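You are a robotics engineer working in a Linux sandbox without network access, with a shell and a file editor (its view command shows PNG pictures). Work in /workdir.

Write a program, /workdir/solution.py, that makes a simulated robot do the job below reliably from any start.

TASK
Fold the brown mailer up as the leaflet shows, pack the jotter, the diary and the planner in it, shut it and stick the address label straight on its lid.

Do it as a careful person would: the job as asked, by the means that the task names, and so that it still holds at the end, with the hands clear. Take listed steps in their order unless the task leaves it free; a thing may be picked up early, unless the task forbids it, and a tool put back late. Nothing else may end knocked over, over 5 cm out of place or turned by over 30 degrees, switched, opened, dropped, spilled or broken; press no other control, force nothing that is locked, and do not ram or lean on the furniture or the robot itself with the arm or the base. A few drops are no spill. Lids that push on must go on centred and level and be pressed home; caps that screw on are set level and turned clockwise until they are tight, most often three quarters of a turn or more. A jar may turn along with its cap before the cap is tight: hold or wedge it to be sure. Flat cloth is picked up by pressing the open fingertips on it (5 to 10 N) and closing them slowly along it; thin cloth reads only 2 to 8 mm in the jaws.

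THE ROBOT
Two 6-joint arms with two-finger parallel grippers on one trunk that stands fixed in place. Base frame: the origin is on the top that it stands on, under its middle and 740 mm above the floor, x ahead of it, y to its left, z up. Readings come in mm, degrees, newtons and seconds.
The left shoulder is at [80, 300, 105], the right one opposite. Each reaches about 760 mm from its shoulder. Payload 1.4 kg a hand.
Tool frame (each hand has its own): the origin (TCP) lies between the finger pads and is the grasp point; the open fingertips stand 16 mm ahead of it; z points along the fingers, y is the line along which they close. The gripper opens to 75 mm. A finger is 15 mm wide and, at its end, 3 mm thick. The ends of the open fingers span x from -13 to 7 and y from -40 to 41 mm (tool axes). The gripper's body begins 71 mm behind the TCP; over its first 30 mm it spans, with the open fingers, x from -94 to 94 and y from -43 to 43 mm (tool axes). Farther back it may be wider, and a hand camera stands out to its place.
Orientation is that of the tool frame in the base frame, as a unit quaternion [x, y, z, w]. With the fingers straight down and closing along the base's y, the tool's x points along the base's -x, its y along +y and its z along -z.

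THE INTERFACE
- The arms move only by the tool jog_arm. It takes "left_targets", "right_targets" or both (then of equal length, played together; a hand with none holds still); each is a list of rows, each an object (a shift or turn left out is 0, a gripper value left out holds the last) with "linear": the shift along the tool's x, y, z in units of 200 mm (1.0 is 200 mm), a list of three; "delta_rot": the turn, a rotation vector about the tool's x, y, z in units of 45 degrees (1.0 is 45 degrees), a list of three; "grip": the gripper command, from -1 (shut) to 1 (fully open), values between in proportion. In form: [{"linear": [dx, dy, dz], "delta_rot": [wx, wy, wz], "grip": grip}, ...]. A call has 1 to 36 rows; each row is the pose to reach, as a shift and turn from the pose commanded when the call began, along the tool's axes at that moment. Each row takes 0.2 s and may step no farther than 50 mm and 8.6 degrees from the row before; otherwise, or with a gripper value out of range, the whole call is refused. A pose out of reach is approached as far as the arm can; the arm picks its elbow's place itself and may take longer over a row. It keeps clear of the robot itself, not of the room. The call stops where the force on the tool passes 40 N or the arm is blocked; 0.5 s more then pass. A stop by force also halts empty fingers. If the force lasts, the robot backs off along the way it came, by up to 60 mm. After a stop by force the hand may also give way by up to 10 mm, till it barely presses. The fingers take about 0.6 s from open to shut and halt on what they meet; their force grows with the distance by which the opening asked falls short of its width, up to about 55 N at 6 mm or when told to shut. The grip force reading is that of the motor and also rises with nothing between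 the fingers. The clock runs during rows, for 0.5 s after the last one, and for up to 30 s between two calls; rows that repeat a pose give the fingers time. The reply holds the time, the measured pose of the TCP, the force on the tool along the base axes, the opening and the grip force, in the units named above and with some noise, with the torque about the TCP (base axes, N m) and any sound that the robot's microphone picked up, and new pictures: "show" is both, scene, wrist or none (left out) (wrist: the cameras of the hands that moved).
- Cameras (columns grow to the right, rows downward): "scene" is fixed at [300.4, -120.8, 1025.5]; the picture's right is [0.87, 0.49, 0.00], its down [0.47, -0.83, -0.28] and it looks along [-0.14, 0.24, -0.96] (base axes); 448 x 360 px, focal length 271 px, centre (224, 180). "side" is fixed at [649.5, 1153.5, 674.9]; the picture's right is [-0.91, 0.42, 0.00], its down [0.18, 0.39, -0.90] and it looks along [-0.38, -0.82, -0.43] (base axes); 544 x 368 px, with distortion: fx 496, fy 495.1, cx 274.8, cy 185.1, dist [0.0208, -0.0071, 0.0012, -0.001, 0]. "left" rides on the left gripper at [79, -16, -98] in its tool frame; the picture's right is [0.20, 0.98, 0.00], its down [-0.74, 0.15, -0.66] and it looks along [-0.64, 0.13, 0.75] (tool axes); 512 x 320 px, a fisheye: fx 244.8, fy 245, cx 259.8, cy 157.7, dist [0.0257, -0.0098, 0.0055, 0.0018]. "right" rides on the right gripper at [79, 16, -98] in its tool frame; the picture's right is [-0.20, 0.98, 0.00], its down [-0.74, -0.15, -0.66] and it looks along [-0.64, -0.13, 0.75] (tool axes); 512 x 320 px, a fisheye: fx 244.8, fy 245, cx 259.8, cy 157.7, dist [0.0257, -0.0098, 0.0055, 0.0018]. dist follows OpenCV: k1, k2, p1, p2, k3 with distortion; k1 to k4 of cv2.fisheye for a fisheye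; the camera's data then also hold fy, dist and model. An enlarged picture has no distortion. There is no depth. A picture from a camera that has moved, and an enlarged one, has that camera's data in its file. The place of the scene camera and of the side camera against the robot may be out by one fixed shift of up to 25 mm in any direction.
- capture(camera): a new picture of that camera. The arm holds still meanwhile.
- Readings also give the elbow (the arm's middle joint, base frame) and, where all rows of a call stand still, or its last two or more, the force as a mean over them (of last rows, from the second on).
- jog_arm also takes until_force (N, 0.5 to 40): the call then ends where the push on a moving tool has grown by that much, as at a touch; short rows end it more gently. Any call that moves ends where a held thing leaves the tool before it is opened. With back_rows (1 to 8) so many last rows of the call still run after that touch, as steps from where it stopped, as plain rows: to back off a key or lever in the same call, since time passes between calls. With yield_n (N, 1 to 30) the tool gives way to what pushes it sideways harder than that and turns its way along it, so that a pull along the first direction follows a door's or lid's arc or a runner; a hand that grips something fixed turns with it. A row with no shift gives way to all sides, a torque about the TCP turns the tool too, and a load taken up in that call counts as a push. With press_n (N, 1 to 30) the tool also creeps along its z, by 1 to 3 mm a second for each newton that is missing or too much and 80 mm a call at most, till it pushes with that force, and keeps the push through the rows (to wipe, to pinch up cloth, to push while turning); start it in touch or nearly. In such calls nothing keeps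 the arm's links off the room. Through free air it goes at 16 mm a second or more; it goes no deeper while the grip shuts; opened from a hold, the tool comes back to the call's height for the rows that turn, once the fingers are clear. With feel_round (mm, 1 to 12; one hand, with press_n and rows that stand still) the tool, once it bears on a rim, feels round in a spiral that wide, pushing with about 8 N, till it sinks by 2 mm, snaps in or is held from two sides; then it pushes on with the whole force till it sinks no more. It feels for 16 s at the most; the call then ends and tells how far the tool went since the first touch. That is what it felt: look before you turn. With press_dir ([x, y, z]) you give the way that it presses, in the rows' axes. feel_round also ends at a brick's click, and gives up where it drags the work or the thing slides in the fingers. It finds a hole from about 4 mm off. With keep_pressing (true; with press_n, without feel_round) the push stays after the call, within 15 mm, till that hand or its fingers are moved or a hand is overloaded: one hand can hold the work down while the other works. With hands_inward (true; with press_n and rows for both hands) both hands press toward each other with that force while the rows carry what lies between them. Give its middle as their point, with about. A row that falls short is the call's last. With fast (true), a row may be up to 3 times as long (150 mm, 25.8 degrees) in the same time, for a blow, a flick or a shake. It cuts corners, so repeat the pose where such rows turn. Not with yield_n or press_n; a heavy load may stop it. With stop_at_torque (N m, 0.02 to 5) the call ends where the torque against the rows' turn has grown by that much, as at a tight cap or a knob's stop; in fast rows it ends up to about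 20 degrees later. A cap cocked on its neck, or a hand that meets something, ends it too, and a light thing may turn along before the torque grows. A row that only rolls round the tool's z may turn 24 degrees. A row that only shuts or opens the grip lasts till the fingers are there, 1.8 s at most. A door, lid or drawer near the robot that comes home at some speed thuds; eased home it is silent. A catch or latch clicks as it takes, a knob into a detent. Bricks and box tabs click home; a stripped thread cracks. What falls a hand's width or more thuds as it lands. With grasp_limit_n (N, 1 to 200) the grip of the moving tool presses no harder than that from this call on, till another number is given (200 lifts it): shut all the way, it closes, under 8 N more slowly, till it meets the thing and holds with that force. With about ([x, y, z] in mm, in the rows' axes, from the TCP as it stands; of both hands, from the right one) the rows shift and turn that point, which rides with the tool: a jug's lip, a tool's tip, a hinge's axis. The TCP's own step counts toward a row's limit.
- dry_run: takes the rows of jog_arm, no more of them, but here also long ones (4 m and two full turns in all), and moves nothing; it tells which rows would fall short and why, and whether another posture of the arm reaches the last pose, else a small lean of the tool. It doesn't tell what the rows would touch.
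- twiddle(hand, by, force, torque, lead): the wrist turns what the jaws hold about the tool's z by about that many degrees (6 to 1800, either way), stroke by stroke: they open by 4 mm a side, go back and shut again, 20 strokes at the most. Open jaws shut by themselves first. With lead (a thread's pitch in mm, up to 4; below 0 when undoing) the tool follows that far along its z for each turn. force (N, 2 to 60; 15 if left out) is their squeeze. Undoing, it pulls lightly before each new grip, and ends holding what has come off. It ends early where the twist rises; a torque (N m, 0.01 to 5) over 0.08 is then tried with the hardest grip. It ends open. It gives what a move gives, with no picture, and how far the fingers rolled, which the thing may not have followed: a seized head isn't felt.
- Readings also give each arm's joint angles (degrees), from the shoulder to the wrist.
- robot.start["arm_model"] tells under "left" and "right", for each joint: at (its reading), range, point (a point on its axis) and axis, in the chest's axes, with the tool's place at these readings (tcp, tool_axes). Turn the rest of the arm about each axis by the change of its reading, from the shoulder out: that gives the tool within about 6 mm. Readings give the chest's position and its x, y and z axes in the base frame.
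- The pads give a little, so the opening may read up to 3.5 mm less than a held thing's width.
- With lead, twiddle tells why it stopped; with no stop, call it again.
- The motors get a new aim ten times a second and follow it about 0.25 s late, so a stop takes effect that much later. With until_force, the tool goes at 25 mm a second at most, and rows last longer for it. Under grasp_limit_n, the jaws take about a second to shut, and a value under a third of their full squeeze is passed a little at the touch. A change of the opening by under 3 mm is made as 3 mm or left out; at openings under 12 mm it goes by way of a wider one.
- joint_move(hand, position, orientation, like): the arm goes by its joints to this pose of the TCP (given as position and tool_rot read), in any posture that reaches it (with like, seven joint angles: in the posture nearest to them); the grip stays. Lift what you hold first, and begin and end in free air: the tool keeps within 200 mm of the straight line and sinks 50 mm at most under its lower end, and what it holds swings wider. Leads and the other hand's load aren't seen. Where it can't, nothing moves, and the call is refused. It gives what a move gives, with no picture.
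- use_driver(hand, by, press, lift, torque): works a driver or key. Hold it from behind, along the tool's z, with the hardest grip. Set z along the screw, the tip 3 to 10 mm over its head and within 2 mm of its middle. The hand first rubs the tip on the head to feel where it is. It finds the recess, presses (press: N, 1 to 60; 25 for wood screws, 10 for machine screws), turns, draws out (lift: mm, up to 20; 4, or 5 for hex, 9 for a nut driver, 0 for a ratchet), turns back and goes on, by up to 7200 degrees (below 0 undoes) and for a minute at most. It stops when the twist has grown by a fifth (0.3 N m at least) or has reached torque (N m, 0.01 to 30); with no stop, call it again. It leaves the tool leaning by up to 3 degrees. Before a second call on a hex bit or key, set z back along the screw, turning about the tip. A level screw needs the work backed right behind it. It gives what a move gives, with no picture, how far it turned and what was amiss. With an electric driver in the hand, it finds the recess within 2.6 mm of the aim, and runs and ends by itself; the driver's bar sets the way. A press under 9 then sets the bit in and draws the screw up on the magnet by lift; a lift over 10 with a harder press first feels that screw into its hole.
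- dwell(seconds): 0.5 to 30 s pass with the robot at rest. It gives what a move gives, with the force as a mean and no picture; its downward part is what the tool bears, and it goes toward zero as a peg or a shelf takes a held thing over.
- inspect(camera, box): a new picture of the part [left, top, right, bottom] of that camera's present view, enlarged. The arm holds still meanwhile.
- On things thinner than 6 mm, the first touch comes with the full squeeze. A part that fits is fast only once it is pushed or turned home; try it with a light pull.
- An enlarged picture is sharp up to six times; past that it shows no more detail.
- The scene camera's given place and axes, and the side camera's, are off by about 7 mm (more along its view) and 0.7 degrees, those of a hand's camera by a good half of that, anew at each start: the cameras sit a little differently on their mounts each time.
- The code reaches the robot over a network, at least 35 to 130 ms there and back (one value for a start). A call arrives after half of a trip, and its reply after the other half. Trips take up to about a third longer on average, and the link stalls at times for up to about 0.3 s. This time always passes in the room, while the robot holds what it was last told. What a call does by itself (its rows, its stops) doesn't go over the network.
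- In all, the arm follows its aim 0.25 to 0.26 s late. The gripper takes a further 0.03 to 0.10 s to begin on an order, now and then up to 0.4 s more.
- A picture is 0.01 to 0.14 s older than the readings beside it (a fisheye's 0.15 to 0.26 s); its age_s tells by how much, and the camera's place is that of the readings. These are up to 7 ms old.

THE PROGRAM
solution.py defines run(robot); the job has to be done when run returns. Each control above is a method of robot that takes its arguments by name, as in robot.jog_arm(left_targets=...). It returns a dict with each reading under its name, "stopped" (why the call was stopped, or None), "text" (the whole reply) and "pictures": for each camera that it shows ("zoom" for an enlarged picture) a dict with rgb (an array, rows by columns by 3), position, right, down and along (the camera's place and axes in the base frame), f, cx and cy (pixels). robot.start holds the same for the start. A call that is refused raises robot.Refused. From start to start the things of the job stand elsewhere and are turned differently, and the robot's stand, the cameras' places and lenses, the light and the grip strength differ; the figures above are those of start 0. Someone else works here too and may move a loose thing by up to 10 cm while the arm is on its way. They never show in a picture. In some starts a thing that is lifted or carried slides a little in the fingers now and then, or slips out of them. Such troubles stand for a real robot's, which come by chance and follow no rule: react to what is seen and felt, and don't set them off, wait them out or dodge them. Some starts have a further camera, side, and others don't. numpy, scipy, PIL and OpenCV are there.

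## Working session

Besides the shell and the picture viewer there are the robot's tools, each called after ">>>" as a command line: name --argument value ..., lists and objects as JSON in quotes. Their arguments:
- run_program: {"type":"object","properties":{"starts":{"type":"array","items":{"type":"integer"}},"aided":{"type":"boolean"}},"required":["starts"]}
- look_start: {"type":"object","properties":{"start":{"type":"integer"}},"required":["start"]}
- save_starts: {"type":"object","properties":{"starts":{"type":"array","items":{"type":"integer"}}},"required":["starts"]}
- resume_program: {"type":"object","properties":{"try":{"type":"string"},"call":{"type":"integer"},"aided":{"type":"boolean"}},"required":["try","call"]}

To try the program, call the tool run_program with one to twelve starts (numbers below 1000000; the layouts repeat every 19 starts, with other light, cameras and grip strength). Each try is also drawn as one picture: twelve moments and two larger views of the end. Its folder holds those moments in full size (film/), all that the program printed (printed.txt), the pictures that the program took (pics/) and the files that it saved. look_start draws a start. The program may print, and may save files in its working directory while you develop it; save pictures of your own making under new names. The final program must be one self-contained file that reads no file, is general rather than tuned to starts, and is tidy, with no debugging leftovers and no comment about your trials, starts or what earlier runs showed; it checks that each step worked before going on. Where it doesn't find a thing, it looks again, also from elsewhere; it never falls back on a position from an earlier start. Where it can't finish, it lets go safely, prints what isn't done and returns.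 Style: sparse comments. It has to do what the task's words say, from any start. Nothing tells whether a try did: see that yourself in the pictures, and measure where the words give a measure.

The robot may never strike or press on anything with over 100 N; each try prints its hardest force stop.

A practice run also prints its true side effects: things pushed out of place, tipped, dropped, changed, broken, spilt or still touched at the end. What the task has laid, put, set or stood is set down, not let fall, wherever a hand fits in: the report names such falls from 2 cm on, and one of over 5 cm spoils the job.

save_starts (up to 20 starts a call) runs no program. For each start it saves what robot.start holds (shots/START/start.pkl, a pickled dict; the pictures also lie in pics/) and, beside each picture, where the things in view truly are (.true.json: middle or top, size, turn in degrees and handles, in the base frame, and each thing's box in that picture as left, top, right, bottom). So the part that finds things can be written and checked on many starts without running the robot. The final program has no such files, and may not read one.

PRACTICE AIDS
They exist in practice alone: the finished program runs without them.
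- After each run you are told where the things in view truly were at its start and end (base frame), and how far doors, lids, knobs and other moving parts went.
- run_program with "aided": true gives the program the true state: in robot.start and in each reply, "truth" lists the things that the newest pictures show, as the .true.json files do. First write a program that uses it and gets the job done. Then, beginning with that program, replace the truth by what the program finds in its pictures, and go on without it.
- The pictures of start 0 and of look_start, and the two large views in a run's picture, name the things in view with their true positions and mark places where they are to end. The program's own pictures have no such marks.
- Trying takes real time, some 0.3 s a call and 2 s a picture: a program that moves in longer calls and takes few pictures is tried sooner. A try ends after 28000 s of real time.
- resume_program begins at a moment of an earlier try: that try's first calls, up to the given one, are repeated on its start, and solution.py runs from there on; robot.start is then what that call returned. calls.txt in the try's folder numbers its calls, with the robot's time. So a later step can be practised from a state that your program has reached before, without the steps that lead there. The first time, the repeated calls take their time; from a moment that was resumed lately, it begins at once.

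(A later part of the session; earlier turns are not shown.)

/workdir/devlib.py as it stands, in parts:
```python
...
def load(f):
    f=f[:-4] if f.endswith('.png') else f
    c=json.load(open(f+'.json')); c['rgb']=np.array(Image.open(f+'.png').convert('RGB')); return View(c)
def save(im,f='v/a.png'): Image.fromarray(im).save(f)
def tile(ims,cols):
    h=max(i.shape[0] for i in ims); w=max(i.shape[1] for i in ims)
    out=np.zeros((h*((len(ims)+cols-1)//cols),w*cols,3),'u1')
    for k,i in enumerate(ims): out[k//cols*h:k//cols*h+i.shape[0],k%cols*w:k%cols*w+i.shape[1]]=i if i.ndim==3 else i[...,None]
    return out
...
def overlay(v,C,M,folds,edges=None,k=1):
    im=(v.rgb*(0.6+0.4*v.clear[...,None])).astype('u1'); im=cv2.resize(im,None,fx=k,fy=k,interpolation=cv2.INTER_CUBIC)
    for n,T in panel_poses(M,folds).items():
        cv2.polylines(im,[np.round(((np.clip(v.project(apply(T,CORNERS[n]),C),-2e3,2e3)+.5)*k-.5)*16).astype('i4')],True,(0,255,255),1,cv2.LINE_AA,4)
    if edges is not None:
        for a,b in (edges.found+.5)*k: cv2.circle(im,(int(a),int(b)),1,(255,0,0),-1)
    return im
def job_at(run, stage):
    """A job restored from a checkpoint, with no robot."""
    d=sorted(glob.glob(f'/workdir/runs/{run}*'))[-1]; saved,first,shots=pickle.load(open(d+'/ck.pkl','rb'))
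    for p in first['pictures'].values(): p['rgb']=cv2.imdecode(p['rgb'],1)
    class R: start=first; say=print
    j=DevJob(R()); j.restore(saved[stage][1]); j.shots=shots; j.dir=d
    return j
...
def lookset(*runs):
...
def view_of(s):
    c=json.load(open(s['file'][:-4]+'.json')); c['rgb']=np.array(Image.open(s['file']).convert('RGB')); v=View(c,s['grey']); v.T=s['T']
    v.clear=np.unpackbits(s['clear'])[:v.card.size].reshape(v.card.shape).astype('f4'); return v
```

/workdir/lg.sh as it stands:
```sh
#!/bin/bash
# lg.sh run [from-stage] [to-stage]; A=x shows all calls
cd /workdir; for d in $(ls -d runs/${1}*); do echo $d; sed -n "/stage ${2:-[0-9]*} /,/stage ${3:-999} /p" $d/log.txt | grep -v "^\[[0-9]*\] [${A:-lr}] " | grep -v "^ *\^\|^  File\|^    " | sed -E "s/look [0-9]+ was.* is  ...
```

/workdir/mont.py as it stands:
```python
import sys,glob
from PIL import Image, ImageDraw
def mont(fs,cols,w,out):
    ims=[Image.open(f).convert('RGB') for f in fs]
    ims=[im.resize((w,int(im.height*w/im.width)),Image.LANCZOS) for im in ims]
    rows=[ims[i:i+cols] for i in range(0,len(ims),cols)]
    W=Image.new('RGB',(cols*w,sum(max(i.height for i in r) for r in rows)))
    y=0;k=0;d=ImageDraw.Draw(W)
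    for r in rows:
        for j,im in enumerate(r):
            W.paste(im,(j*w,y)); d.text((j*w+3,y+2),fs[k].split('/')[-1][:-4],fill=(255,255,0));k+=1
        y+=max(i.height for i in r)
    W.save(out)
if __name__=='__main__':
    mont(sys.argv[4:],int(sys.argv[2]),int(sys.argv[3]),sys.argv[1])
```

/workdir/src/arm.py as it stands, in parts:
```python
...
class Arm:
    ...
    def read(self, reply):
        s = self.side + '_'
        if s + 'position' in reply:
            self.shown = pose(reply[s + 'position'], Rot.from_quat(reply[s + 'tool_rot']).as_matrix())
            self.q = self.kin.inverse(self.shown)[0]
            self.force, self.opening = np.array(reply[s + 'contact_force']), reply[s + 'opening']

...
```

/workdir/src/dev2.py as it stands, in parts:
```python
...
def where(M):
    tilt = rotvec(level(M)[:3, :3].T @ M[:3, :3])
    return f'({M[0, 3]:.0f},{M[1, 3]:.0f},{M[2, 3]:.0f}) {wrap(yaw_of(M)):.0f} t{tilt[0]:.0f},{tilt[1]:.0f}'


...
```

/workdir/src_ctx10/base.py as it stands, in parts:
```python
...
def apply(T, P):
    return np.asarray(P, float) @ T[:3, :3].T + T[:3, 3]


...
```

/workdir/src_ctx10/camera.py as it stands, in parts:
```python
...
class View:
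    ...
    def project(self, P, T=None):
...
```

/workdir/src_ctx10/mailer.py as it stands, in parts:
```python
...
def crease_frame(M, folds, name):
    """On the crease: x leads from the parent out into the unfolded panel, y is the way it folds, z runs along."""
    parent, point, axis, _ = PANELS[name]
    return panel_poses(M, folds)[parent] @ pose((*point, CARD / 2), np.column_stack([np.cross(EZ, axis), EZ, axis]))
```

View /workdir/v/a.png

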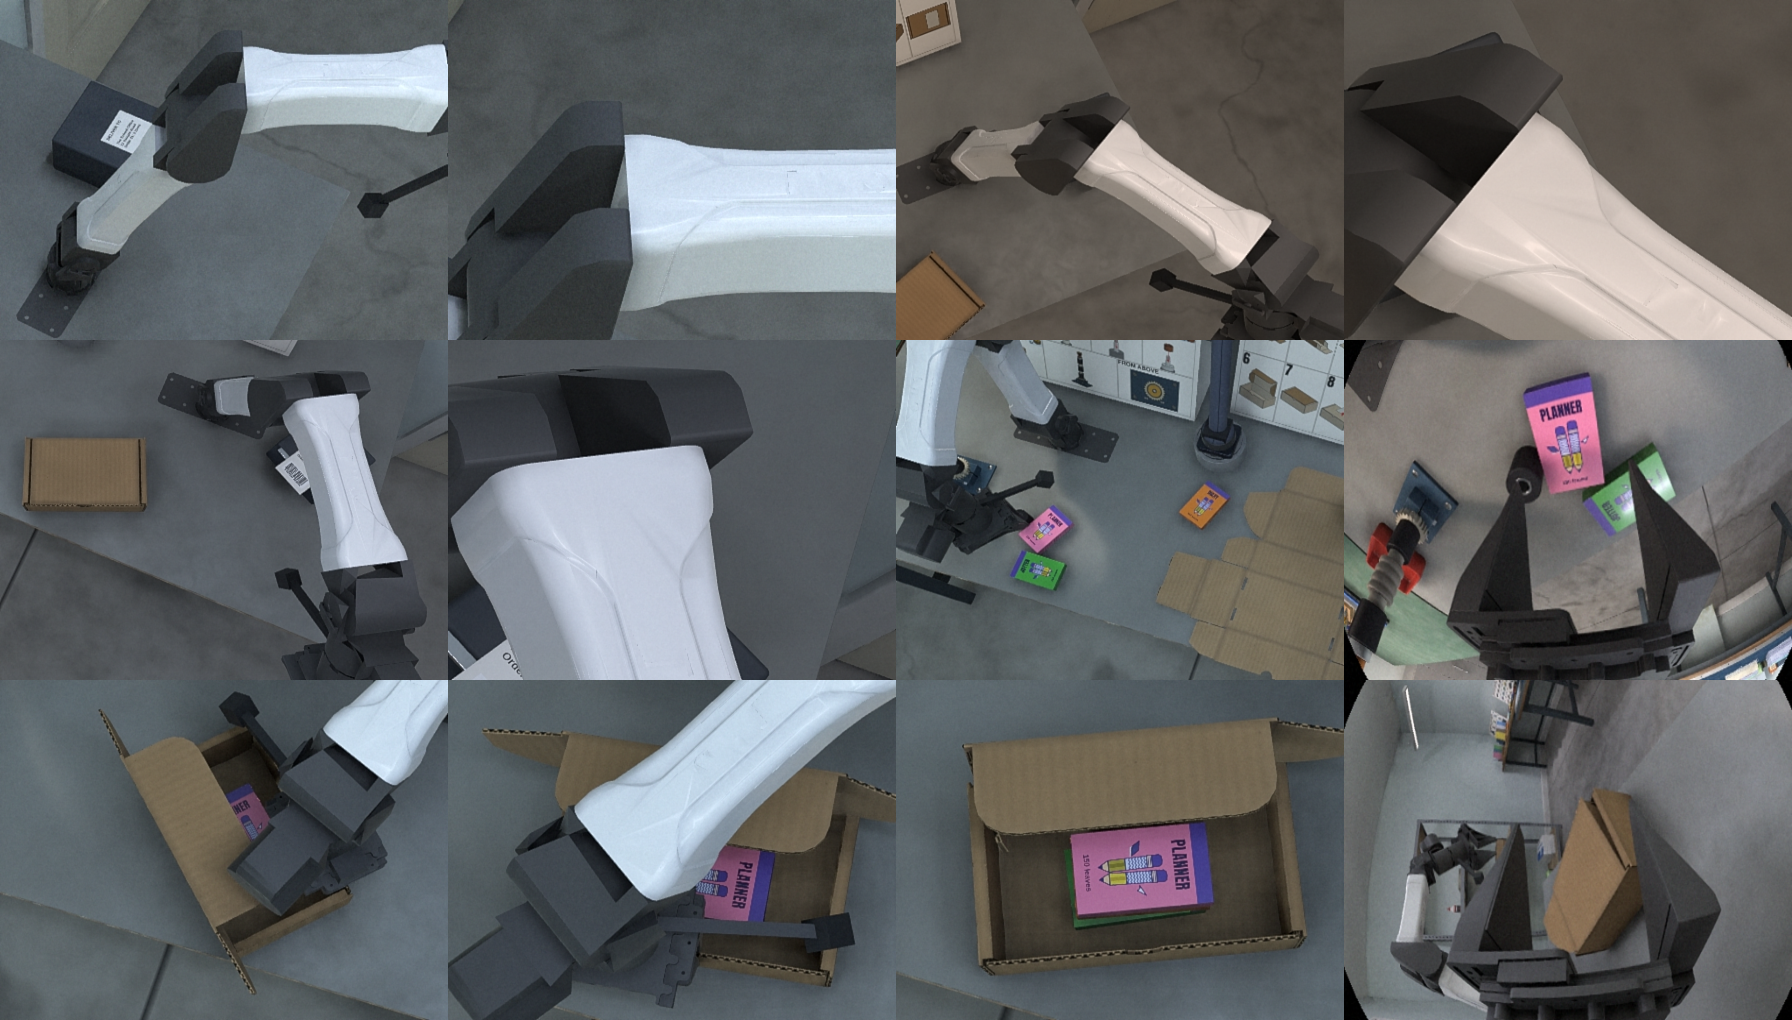

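```bash
cd /workdir && A=x ./lg.sh 075_start7 23 24 | tail -13;  A=x ./lg.sh 075_start0 23 24 | tail -12; sed -n '/stage 4 /,$p' runs/075_start1/log.txt | grep "^\[" | cut -c1-170; grep -h "stage 5" -A3 runs/075_start{0,8,12,7}/log.txt | grep look | sed 's/.* is //' | cut -c1-150;  grep -h "stage 23" -A18 runs/075_start{0,8,12}/log.txt | grep look | sed 's/.* is //; s/ .*|//' | cut -c1-150
```

```text
[358] l 962.3 [223, 174, 46] e [1, -2, -1] 0 F [2, 0, 1] o 2.2 
[359] l 964.1 [238, 181, 46] e [1, -1, -1] 1 F [-2, 0, 0] o 2.2 
[360] l 964.8 [237, 180, 45] e [0, -1, 1] 1 F [2, 1, 7] o 2.2 
[361] look (279,140,0) 136 f=89 b=91 | m13 err (-5,-1,-0) 0 
[362] r 966.2 [500, -270, 191] e [0, 0, 1] 0 F [2, 0, 2] o 67.0 
[363] r 973.4 [281, -73, 126] e [0, 0, -1] 0 F [1, 0, 1] o 67.0 
[364] r 974.9 [283, -28, 122] e [0, -1, 0] 0 F [-1, -1, 2] o 67.0 
[365] r 979.3 [253, 26, 121] e [2, -2, 0] 1 F [0, -4, 2] o 63.8 
[366] r 984.9 [276, 44, 120] e [0, -1, -2] 0 F [0, -2, 0] o 6.7 
[367] r 985.8 [276, 46, 121] e [0, 0, -1] 0 F [1, 0, -2] o 0.0 
[369] r 1014.3 [256, 33, 122] e [3, -1, 0] 1 F [0, -3, 1] o 59.8 
[370] r 1015.7 [252, -27, 128] e [1, -1, 1] 0 F [3, 3, -1] o 59.8 
[370] stage 24 fold_wing[-1] 19:47:02
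[364] l 1023.9 [237, 182, 46] e [0, 1, 2] 0 F [1, 0, 8] o 2.0 
[365] look (279,142,0) 136 f=89 b=91 t+=84 i+=95 | m5 err (0,1,-0) -0 
[366] r 1025.3 [500, -271, 191] e [0, -1, 1] 0 F [0, 0, -1] o 67.0 
[367] r 1034.4 [275, -71, 123] e [0, 0, -1] 0 F [-1, -1, 2] o 67.0 
[368] r 1035.2 [273, -70, 123] e [-1, 0, -1] 0 F [3, 0, 0] o 67.0 
[369] r 1036.8 [275, -26, 120] e [-2, 0, 0] 0 F [-2, -1, 0] o 67.0 
[370] r 1041.2 [242, 30, 120] e [-4, -1, -2] 0 F [-2, -4, 0] o 64.1 
[371] r 1046.7 [267, 48, 120] e [-3, 0, -2] 1 F [1, 0, 1] o 6.1 
[372] r 1052.3 [267, 47, 120] e [-3, 0, -2] 1 F [1, 0, 1] o 6.1 
[374] r 1080.9 [245, 35, 122] e [-1, -1, -1] 1 F [-1, -1, 1] o 59.4 
[375] r 1082.3 [243, -23, 126] e [-1, 1, 0] 0 F [2, 2, -1] o 59.4 
[375] stage 24 fold_wing[-1] 19:47:38
[120] #### stage 4 set_front 19:36:23
[121] l 258.3 [471, 540, 191] e [1, 0, 1] 0 F [-3, -1, -2] o 60.0 
[122] l 264.9 [443, 189, 99] e [1, 0, 0] 1 F [-1, 0, -1] o 60.0 
[123] # in place 7.394405 7.43451 0.1
[124] l 266.8 [431, 181, 45] e [1, 0, -1] 0 F [-1, 1, 1] o 60.0 
[125] l 267.9 [426, 183, 47] e [-4, 1, 1] 1 F [-3, 1, 2] o 2.2 
[126] l 270.1 [417, 184, 48] e [-1, 1, 2] 0 F [4, -1, 4] o 2.2 
[127] l 273.6 [378, 180, 40] e [7, -3, 17] 4 F [-2, -1, 13] o 3.1 
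[129] l 302.4 [414, 183, 48] e [3, 0, 2] 0 F [-4, 0, 2] o 2.2 
[129] #### stage 5 raise_back 19:37:02
[130] l 305.1 [412, 212, 108] e [1, 2, -1] 1 F [-1, -1, -1] o 2.2 
[131] # look 132 was (352,150,75) 0 t-20,-6 is (352,151,70) 1 t-19,-7 f=83 fe+=-13 fe-=-13 o+=4 | m4 err (2,-1,9) -0 t0,-1 
[132] r 306.3 [499, -270, 190] e [-1, 0, 0] 0 F [0, -1, -2] o 54.7 
[133] r 317.5 [226, -52, 193] e [-10, -39, 73] 7 F [1, -2, 2] o 54.7 
[134] r 320.6 [246, 6, 156] e [9, 19, 35] 12 F [2, -2, 3] o 54.7 
[135] r 321.6 [245, 4, 154] e [8, 17, 33] 12 F [0, -1, 1] o 54.7 
[136] r 322.5 [244, 5, 154] e [8, 18, 34] 12 F [0, 0, 0] o 54.7 
[137] r 324.3 [252, 24, 115] e [0, 1, 5] 1 F [-1, -4, 2] o 54.7 
[138] r 325.4 [252, 22, 112] e [1, 0, 1] 1 F [0, 0, 0] o 0.0 
[138] # Traceback (most recent call last):
(351,149,71) 0 t-20,-6 f=84 fe+=-19 fe-=-19 o+=5 | m4 err (-0,-1,5) -0 t0,-1 
(352,146,70) 0 t-20,-6 f=83 fe+=-18 fe-=-18 o+=4 | m4 err (0,-1,6) 0 t0,-2 
(352,149,71) 0 t-19,-7 f=83 fe+=-16 fe-=-16 o+=4 | m4 err (2,-1,10) 0 t0,-1 
(351,150,71) -0 t-20,-7 f=84 fe+=-15 fe-=-15 o+=4 | m4 err (1,0,9) -0 t1,-1 
(273,147,0) m5 err (-0,0,-0) -0 t-0,0 tk=-5
(279,142,0) m5 err (0,1,-0) -0 t-0,-0 
(272,146,0) m10 err (-4,0,-0) 0 t-0,-0 tk=-9
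(279,141,0) m10 err (-3,0,-0) 0 t0,-0 
(275,148,0) m5 err (-1,1,-0) -0 t-0,0 
(280,141,0) m11 err (-1,-0,-0) -1 t0,0 
```

```bash
cd /workdir && python3 - <<'E'
exec(open('/workdir/devlib.py').read())
for r in ('075_start7','075_start0','075_start8','075_start12'):
    saved,_,shots=pickle.load(open(f'runs/{r}/ck.pkl','rb'))
    for s in shots:
        st=s['stage']
        name={'fold_wing[1]':'wing+','fold_wing[-1]':'wing-','fold_tuck':'tuck','shut':'tuck'}.get(st)
        if name:
            K,E=crease_frame(s['M'],s['folds'],name),crease_frame(*s['got'],name)
            z=-180 if name=='wing+' else 180 if name=='wing-' else 0
            print(r[4:],s['n'],st,apply(inv(K)@E,(0,0,z)), 'lid',round(s['folds']['lid']),round(s['got'][1]['lid']),'w',round(s['folds'].get('wing+',0)))
E
python3 mont.py v/a.png 3 600 runs/075_start7/film/0{8,9}*.png runs/075_start7/film/1*.png 2>&1 | tail -1; ls runs/075_start7/film
```

```text
start7 328 fold_tuck [-0.2 -0.8 -1. ] lid -7 -7 w 1
start7 338 fold_tuck [-0.5  0.1 -0.4] lid -7 -7 w 0
start7 352 fold_wing[1] [  -0.6   -0.4 -179.8] lid -4 -1 w 0
start7 362 fold_wing[1] [  -1.6   -6.4 -179.6] lid 0 0 w 0
start7 378 fold_wing[-1] [ -3.8  -0.2 180.2] lid 2 2 w 104
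start7 395 shut [-0.5  0.6  0.1] lid 3 3 w 104
start7 410 shut [ 5.3 20.   0.1] lid 86 91 w -20
start0 332 fold_tuck [-0.5 -0.2 -0.6] lid -7 -8 w 1
start0 342 fold_tuck [-0.4 -0.4 -0.3] lid -7 -7 w 0
start0 357 fold_wing[1] [   0.5    0.2 -179.8] lid -3 0 w 0
start0 366 fold_wing[1] [   1.7   -1.1 -179.7] lid -1 -1 w 0
start0 381 fold_wing[-1] [  0.9  -0.4 179.6] lid -2 -2 w 104
start0 399 shut [-0.4 -3.   0.2] lid -2 -2 w 104
start0 414 shut [-0.4  0.3  0.2] lid 91 91 w 104
start8 372 fold_tuck [-0.3 -0.5 -0.5] lid -5 -5 w 1
start8 383 fold_tuck [-0.8 -0.1  0.9] lid -4 -5 w 0
start8 398 fold_wing[1] [  -0.2   -2.9 -179.7] lid -2 1 w 0
start8 410 fold_wing[1] [  -0.    -3.9 -179.5] lid 2 2 w 0
start8 428 fold_wing[-1] [  0.3  -0.3 179.6] lid 1 1 w 104
start8 446 shut [-0.4  0.6  0.2] lid 0 1 w 104
start8 461 shut [0.2 0.4 0.4] lid 91 91 w 104
start12 339 fold_tuck [-0.2  1.4  0.3] lid -4 -4 w 1
start12 350 fold_tuck [-0.4 -0.8  1.2] lid -3 -4 w 0
start12 364 fold_wing[1] [   1.2   -0.5 -179.6] lid -1 0 w 0
start12 373 fold_wing[1] [   0.5   -1.2 -179.8] lid -1 -1 w 0
start12 388 fold_wing[-1] [  0.4  -1.5 179.8] lid 1 1 w 104
start12 405 shut [-0.3 -0.2 -0.6] lid -1 0 w 104
start12 418 shut [ 0.3  0.3 -0.8] lid 91 91 w 104
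00_0s.png
01_43s.png
02_75s.png
03_121s.png
04_182s.png
05_237s.png
06_347s.png
07_487s.png
08_687s.png
09_944s.png
10_1088s.png
11_1268s.png
```

```bash
cd /workdir && python3 - <<'E'
exec(open('/workdir/devlib.py').read())
ims=[]
for r,n,calls in (('075_start7',362,(364,365,366)),('075_start0',366,(369,370,371))):
    s=[s for s in lookset(r) if s['n']==n][0]; v=view_of(s); j=job_at(r,23); L=pickle.load(open(j.dir+'/log.pkl','rb'))
    im=overlay(v,v.T,s['M'],s['folds'],k=2); K=crease_frame(s['M'],s['folds'],'wing+')
    for c in calls:
        j.right.read(L[c][2]); o=j.right.opening; tips=apply(j.right.T,[(-2,o/2,16),(-2,o/2,-10),(-2,-o/2,-10),(-2,-o/2,16)])
        cv2.polylines(im,[((v.project(tips)+.5)*2).astype('i4')],False,(255,0,0),1); print(r,c,apply(inv(K),tips[[0,3]]).ravel())
    print(j.right.offsets, where(j.gauge)); ims.append(im)
    print([(t['name'][13:],t['now']) for t in L[n-1][2]['truth'] if 'wing' in t['name']], [(t['name'][13:],t['now']) for t in L[n+15][2].get('truth',[]) if 'wing' in t['name']])
save(tile(ims,2))
E
grep -h calibration runs/075*/log.txt
```

```text
075_start7 364 [  41.9  -26.2 -179.6   -3.1  -75.9 -179. ]
075_start7 365 [  21.8   32.3 -179.3  -20.5  -15.6 -179.2]
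075_start7 366 [ -32.2   -2.2 -177.8  -32.5   -8.9 -177.7]
[ 1.2  0.3  0.4 -1.   1.6  0.8] (-1,4,0) 1 t0,0
[] []
075_start0 369 [  46.   -18.9 -178.8    1.2  -68.7 -178.3]
075_start0 370 [  27.9   42.3 -178.3  -14.9   -5.3 -177.4]
075_start0 371 [ -27.6    5.7 -177.3  -27.9   -0.4 -177.3]
[ 0.2  0.5  0.2  0.7 -0.  -1.2] (1,4,0) 0 t0,0
[] []
[43] # calibration 15 347.0
[42] # calibration 16 396.0
[42] # calibration 16 401.0
[45] # calibration 15 348.0
[41] # calibration 16 395.0
[45] # calibration 16 349.0
```

View /workdir/v/a.png

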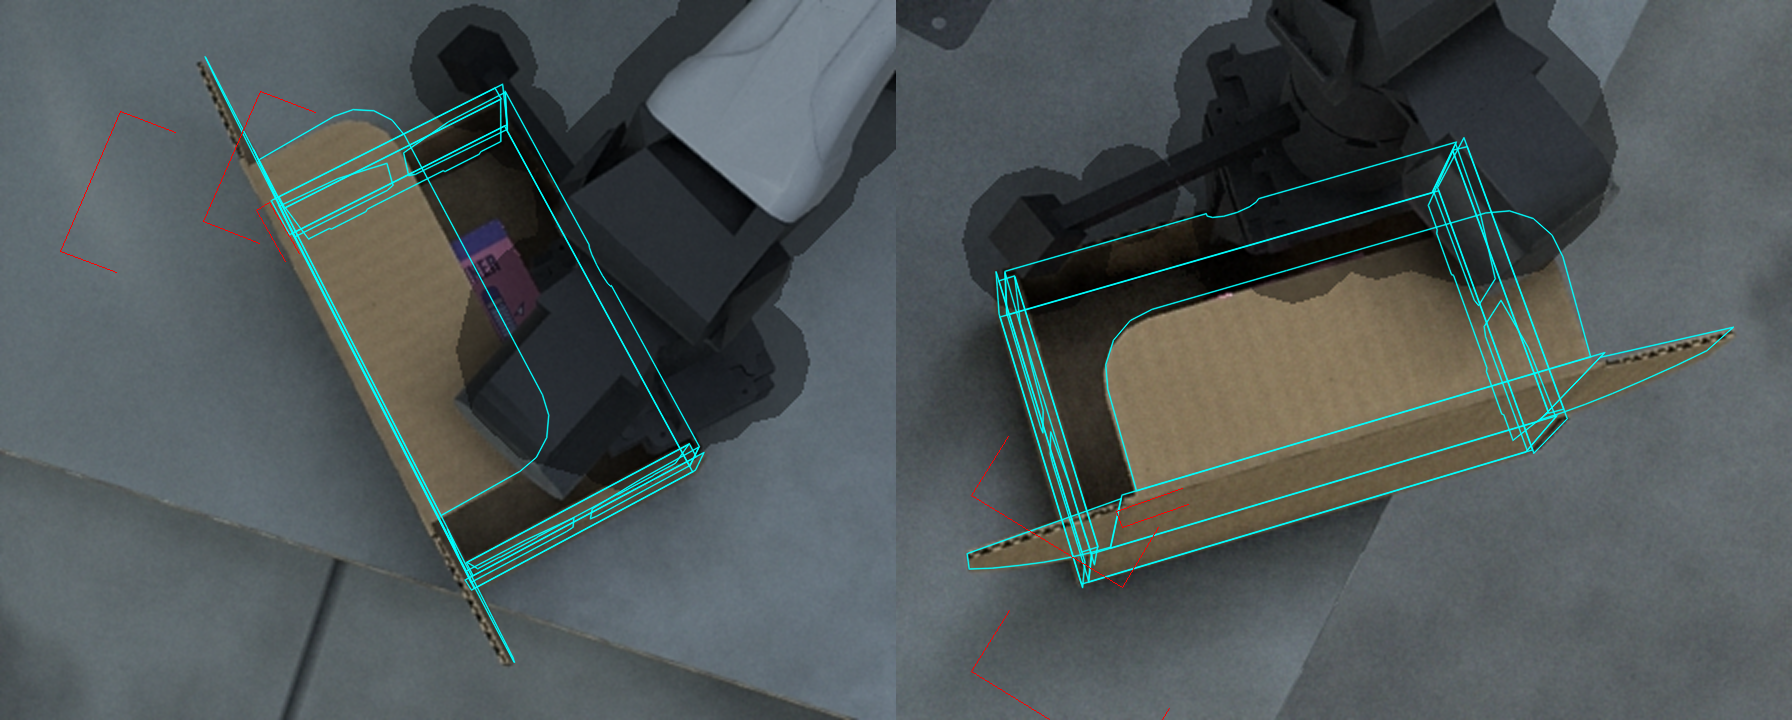

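```bash
cd /workdir && python3 - <<'E'
exec(open('/workdir/devlib.py').read())
j=job_at('075_start1',5); L=pickle.load(open(j.dir+'/log.pkl','rb')); a=j.right
print(j.dir, a.kin.lo,a.kin.hi,a.offsets)
for c in (133,134,135,136,137):
    a.read(L[c][2]); print(c,a.q,L[c][2]['right_joint angles'],len(L[c][1]['right_targets']),[k for k in L[c][2] if not k.startswith(('left','right_'))],L[c][1]['right_targets'][-1])
E
```

```text
/workdir/runs/075_start12 [-148.  -88.    2.  -88.    2. -118.] [173. 118. 175.  88. 178. 118.] [-0.6  0.7  0.1  0.5 -1.3  3.8]Traceback (most recent call last):
  File "<stdin>", line 5, in <module>
KeyError: 'right_targets'
```

```bash
cd /workdir && ls && wc -l src/*.py
```

```text
__pycache__
d1.py
d2.py
d2lib.py
d3.py
d4.py
d5.py
design.py
devlib.py
dz.py
ed.py
exp
last.sh
lg.sh
lookset.py
mk.py
mk0.sh
mk1.sh
mkx.sh
mont.py
old
pics
pics.py
rehearse.py
runs
shots
solution.py
src
src_ctx10
srch.py
start0
t_adj.py
t_bk.py
t_cal.py
t_cal2.py
t_cal3.py
t_cal4.py
t_cal5.py
t_cal6.py
t_col.py
t_fit.py
t_gaps.py
t_grip.py
t_guard.py
t_guard2.py
t_guard3.py
t_guard4.py
t_guard5.py
t_ik.py
t_kin.py
t_lean.py
t_look.py
t_rect.py
t_route.py
t_vp.py
t_x.py
tabs.py
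v
   209 src/arm.py
   224 src/arm0.py
   107 src/base.py
    57 src/camera.py
    73 src/clear.py
    46 src/dev.py
    38 src/dev1.py
   147 src/dev2.py
    90 src/eyes.py
   150 src/fit.py
   867 src/job.py
    62 src/kin.py
    91 src/mailer.py
    73 src/match.py
     1 src/model.py
    43 src/oldkin.py
    56 src/solids.py
  2334 total
```

```bash
cd /workdir && cat mk.py ed.py lg.sh && cat src/dev.py src/dev2.py
```

```text
"""mk.py [end] | mk.py run begin [end] : dev build"""
import sys,pickle,base64,glob,py_compile
a=[x for x in sys.argv[1:] if not x.endswith('.py')]; extra=''.join('\n\n'+open(x).read() for x in sys.argv[1:] if x.endswith('.py'))
head='RESUME=FIRST=None; OFFSET=BEGIN=0; END=%d\n'%(int(a[0]) if len(a)==1 else 99)
if len(a)>=2:
    d=sorted(glob.glob(f'runs/{a[0]}*'))[-1]; saved,first,_=pickle.load(open(d+'/ck.pkl','rb')); n,state=saved[int(a[1])]
    head=f'RESUME={base64.b64encode(state)!r}\nFIRST={base64.b64encode(pickle.dumps(first))!r}\nOFFSET={n}; BEGIN={a[1]}; END={a[2] if len(a)>2 else 99}\n'
    print('try',d[5:],'call',n)
open('solution.py','w').write(head+'\n\n'.join(open(f'src/{f}.py').read() for f in 'base kin solids mailer camera fit match arm eyes job dev dev2'.split())+extra)
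py_compile.compile('solution.py',doraise=True)
def sub(f,a,b,n=1):
    s=open(f).read(); assert s.count(a)>=1,(f,a); assert n!=1 or s.count(a)==1,(f,a,s.count(a)); open(f,'w').write(s.replace(a,b))
def cut(f,a,b,new):
    s=open(f).read(); i=s.index(a); k=s.index(b,i) if b else len(s); open(f,'w').write(s[:i]+new+s[k:])
A,J,F,Y,D,X='src/arm.py','src/job.py','src/fit.py','src/eyes.py','src/dev2.py','src/match.py'
#!/bin/bash
# lg.sh run [from-stage] [to-stage]; A=x shows all calls
cd /workdir; for d in $(ls -d runs/${1}*); do echo $d; sed -n "/stage ${2:-[0-9]*} /,/stage ${3:-999} /p" $d/log.txt | grep -v "^\[[0-9]*\] [${A:-lr}] " | grep -v "^ *\^\|^  File\|^    " | sed -E "s/look [0-9]+ was.* is /look /; s/[fb]e\+=-[0-9]+ //g; s/(fe|be|o)[+-]=(89|90) ?//g; s/(t|i)[+-]=(8[0-3]|9[6-9]) //g; s/hand out of re//; s/the arm would meet/MEET/; s/([0-9]\.[0-9][0-9])[0-9]+/\1/g; s/ t-?0,-?0//g; s/#+ //" | grep -v "${X:-ZZZ}" | cut -c1-${W:-170} | head -${N:-70}; done
import pickle, io, os, time


class Recorder:
    def __init__(self, robot):
        self.r = robot
        self.start = robot.start
        self.Refused = robot.Refused
        self.log = [('start', {}, self.slim(robot.start))]
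        self.last = robot.start
        self.n = 0
        self.out = open('log.txt', 'w')

    def slim(self, r):
        r = dict(r)
        if r.get('pictures'):
            r['pictures'] = {c: {k: v for k, v in p.items() if k != 'rgb'} for c, p in r['pictures'].items()}
        return r

    def __getattr__(self, name):
        def call(**kw):
            self.n += 1
            r = getattr(self.r, name)(**kw)
            self.log.append((name, kw, self.slim(r)))
            self.last = r
            return r
        return call

    def say(self, *a):
        print(f'[{self.n + OFFSET}]', *[np.round(x, 1).tolist() if isinstance(x, np.ndarray) else round(x, 1) if isinstance(x, float) else x for x in a], file=self.out, flush=True)

    def close(self):
        pickle.dump(self.log, open('log.pkl', 'wb'))
        self.out.close()


def short_truth(r):
    out = []
    for t in r.get('truth', []):
        n = t['name']
        if n == 'brown mailer':
            out.insert(0, f"M{[int(v) for v in t['centre']]} yaw{t['yaw']:.0f} tilt{t['tilt']}")
        elif n.startswith('brown mailer') and 'now' in t:
            if abs(t['now']) > 0.6:
                out.append(''.join(w[0] for w in n.split()[2:]).upper() + f"={t['now']:.0f}")
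    return ' '.join(out)
import base64, traceback
TRUE_NAMES = {'front wall': 'front', 'back wall': 'back', 'lid': 'lid', 'tuck': 'tuck', 'lid tuck': 'tuck', 'tuck flap': 'tuck'}
for _w, _s in (('right', '+'), ('left', '-')):
    for _a, _b in (('front ear', 'front ear'), ('back ear', 'back ear'), ('outer wall', 'outer'), ('wall top', 'top'), ('inner wall', 'inner'), ('lid wing', 'wing')):
        TRUE_NAMES[f'{_w} {_a}'] = _b + _s


def true_state(truth, M0, folds0):
    folds, lines, centre, yaw = dict(folds0), [], None, None
    for t in truth:
        n = t['name']
        if n == 'brown mailer':
            centre, yaw = np.array(t['centre']), t['yaw'] - 90
        elif n.startswith('brown mailer') and 'now' in t:
            k = TRUE_NAMES.get(n[13:]) or ('tuck' if 'tuck' in n else 'lid')
            folds[k] = t['now']
            lines.append((k, np.array(t['pivot']), np.array(t['axis'])))

    seen = [l[0] for l in lines]
    hidden = sorted({PANELS[k][0] for k in seen} | {PANELS[PANELS[k][0]][0] for k in seen if PANELS[k][0] != 'base'} - {'base'})
    hidden = [k for k in hidden if k not in seen and k != 'base']
    start = np.array([folds.get(k, 0.0) for k in hidden])

    def make(p):
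        folds.update(zip(hidden, start + p[6:]))
        return pose(p[:3], from_rotvec(p[3:6]) @ M0[:3, :3])

    def errors(p):
        M = make(p)
        P = panel_poses(M, folds)
        out = [0.01 * (p[:3] - M0[:3, 3]), 0.01 * p[3:6], 0.03 * p[6:]]
        if centre is not None:
            out.append(apply(M, (0, 0, 1.5)) - centre)
        for k, pivot, axis in lines:
            parent, point, a, _ = PANELS[k]
            a = P[parent][:3, :3] @ a
            out += [np.cross(apply(P[parent], (*point, 1.5)) - pivot, a), 80 * (a - axis)]
        return np.concatenate(out)
    fit = least_squares(errors, np.r_[M0[:3, 3], np.full(3 + len(hidden), 0.01)], loss='soft_l1')
    return make(fit.x), folds, seen + hidden



def brief(folds, names=None):
    return ' '.join(f"{''.join(w[0] for w in k.split())}{k[-1] if k[-1] in '+-' else ''}={v:.0f}".replace('t=', 'tk=') for k, v in folds.items() if abs(v) > 2 and (names is None or k in names))


def where(M):
    tilt = rotvec(level(M)[:3, :3].T @ M[:3, :3])
    return f'({M[0, 3]:.0f},{M[1, 3]:.0f},{M[2, 3]:.0f}) {wrap(yaw_of(M)):.0f} t{tilt[0]:.0f},{tilt[1]:.0f}'


class DevJob(Job):
    def __init__(self, robot):
        self.say, self.shots, self.gauge = robot.say, [], np.eye(4)
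        super().__init__(robot)

    def note(self, *a):
        self.say('#', *a)

    def call(self, name, **kw):
        r = super().call(name, **kw)
        if r.get('truth'):
            self.truth = r['truth']
        if name in ('jog_arm', 'joint_move'):
            extra = {k[:20]: str(v)[:90] for k, v in r.items() if not k.startswith(('left_', 'right_', 'stops so', 'stopped in', 'chest', 'text', 'truth', 'pictures', 'clock', 'left joints', 'right joints')) and v}
            for h in self.arms:
                if h.side + '_targets' in kw or kw.get('hand') == h.side:
                    self.say('!' if extra else h.side[0], r['clock'], np.round(h.T[:3, 3]).astype(int), 'e', np.round(h.T[:3, 3] - h.goal[:3, 3]).astype(int), round(gap(h.T, h.goal)[1]), 'F', np.round(h.force).astype(int), 'o', h.opening, extra or '')
        return r

    def thing(self, name):
        return next((t for t in getattr(self, 'truth', ()) if t['name'] == name), None)

    def survey(self):
        super().survey()
        t = self.thing('brown mailer')
        if t:
            self.gauge = self.M @ inv(flat_pose(*t['centre'][:2], t['yaw'] - 90))
        self.note('gauge', where(self.gauge))

    def book_error(self, name, T):
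        t = self.thing(name)
        return t and T is not None and where(inv(self.gauge @ flat_pose(*t['centre'][:2], t['yaw'])) @ T)

    def label_error(self):
        t = self.thing('address label')
        return t and where(inv(self.gauge @ flat_pose(*t['centre'][:2], t['yaw'] - 90, 75)) @ self.label)

    def look(self, *free, **kw):
        before = self.M, dict(self.folds)
        super().look(*free, **kw)
        if not hasattr(self, 'truth') or not self.thing('brown mailer'):
            return self.note('look', self.robot.n + OFFSET + 1, 'is', where(self.M), self.miss * 100)
        M, folds, names = true_state(self.truth, inv(self.gauge) @ self.M, self.folds)
        M, view = self.gauge @ M, self.last_view
        off = {k: self.folds.get(k, 0) - folds[k] for k in names if k in self.creases and 'ear' not in k and abs(self.folds.get(k, 0) - folds[k]) > 4}
        self.note('look', self.robot.n + OFFSET + 1, 'was', where(before[0]), 'is', where(M), brief(folds, names), f'| m{self.miss * 100:.0f} err', where(inv(M) @ self.M), brief(off))
        self.shots.append(dict(n=self.robot.n + OFFSET + 1, stage=self.stage, T=view.T, clear=np.packbits(view.clear > .5), grey=self.eyes.grey['scene'], before=before, M=M, folds=dict(folds), names=names, free=free, tilted=kw.get('tilted'), got=(self.M, dict(self.folds))))

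    def picture(self, border):
        self.last_view = super().picture(border)
        return self.last_view

    KEEP = ('offsets', 'place', 'mount', 'told', 'goal', 'load', 'bears', 'shown', 'q', 'opening', 'force')

    def state(self):
        own = {k: v for k, v in self.__dict__.items() if k not in ('robot', 'start', 'left', 'right', 'arms', 'eyes', 'say', 'last_view', 'shots', 'reply', 'truth', 'feet')}
        return pickle.dumps((own, [{k: getattr(a, k) for k in self.KEEP} for a in self.arms], self.eyes.scene_fix))

    def restore(self, data):
        own, arms, self.eyes.scene_fix = pickle.loads(data)
        self.__dict__.update(own)
        for a, d in zip(self.arms, arms):
            a.__dict__.update(d)


def run(robot):
    rec = Recorder(robot)
    saved, job = {}, None
    if RESUME:
        rec.start = pickle.loads(base64.b64decode(FIRST))
        for p in rec.start['pictures'].values():
            p['rgb'] = cv2.imdecode(p['rgb'], 1)
    try:
        job = DevJob(rec)
        if RESUME:
            job.restore(base64.b64decode(RESUME))
        for i, (step, *args) in enumerate(job.steps()):
            if i < BEGIN:
                continue
            saved[i] = (rec.n + OFFSET, job.state())
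            if i >= END:
                break
            job.stage = step.__name__ + str([a for a in args if not isinstance(a, Arm)] or '')
            rec.say('#### stage', i, job.stage, time.strftime('%H:%M:%S'))
            step(*args)
        else:
            saved[i + 1] = (rec.n + OFFSET, job.state())
    except Exception:
        rec.say('#', traceback.format_exc()[-500:], time.strftime('%H:%M:%S'))
        print('EXC')
    finally:
        first = {k: v for k, v in rec.start.items() if k != 'truth'}
        first['pictures'] = {c: {**p, 'rgb': cv2.imencode('.jpg', np.asarray(p['rgb']))[1]} for c, p in first['pictures'].items()}
        pickle.dump((saved, first, job.shots if job else []), open('ck.pkl', 'wb'))
        rec.close()
```

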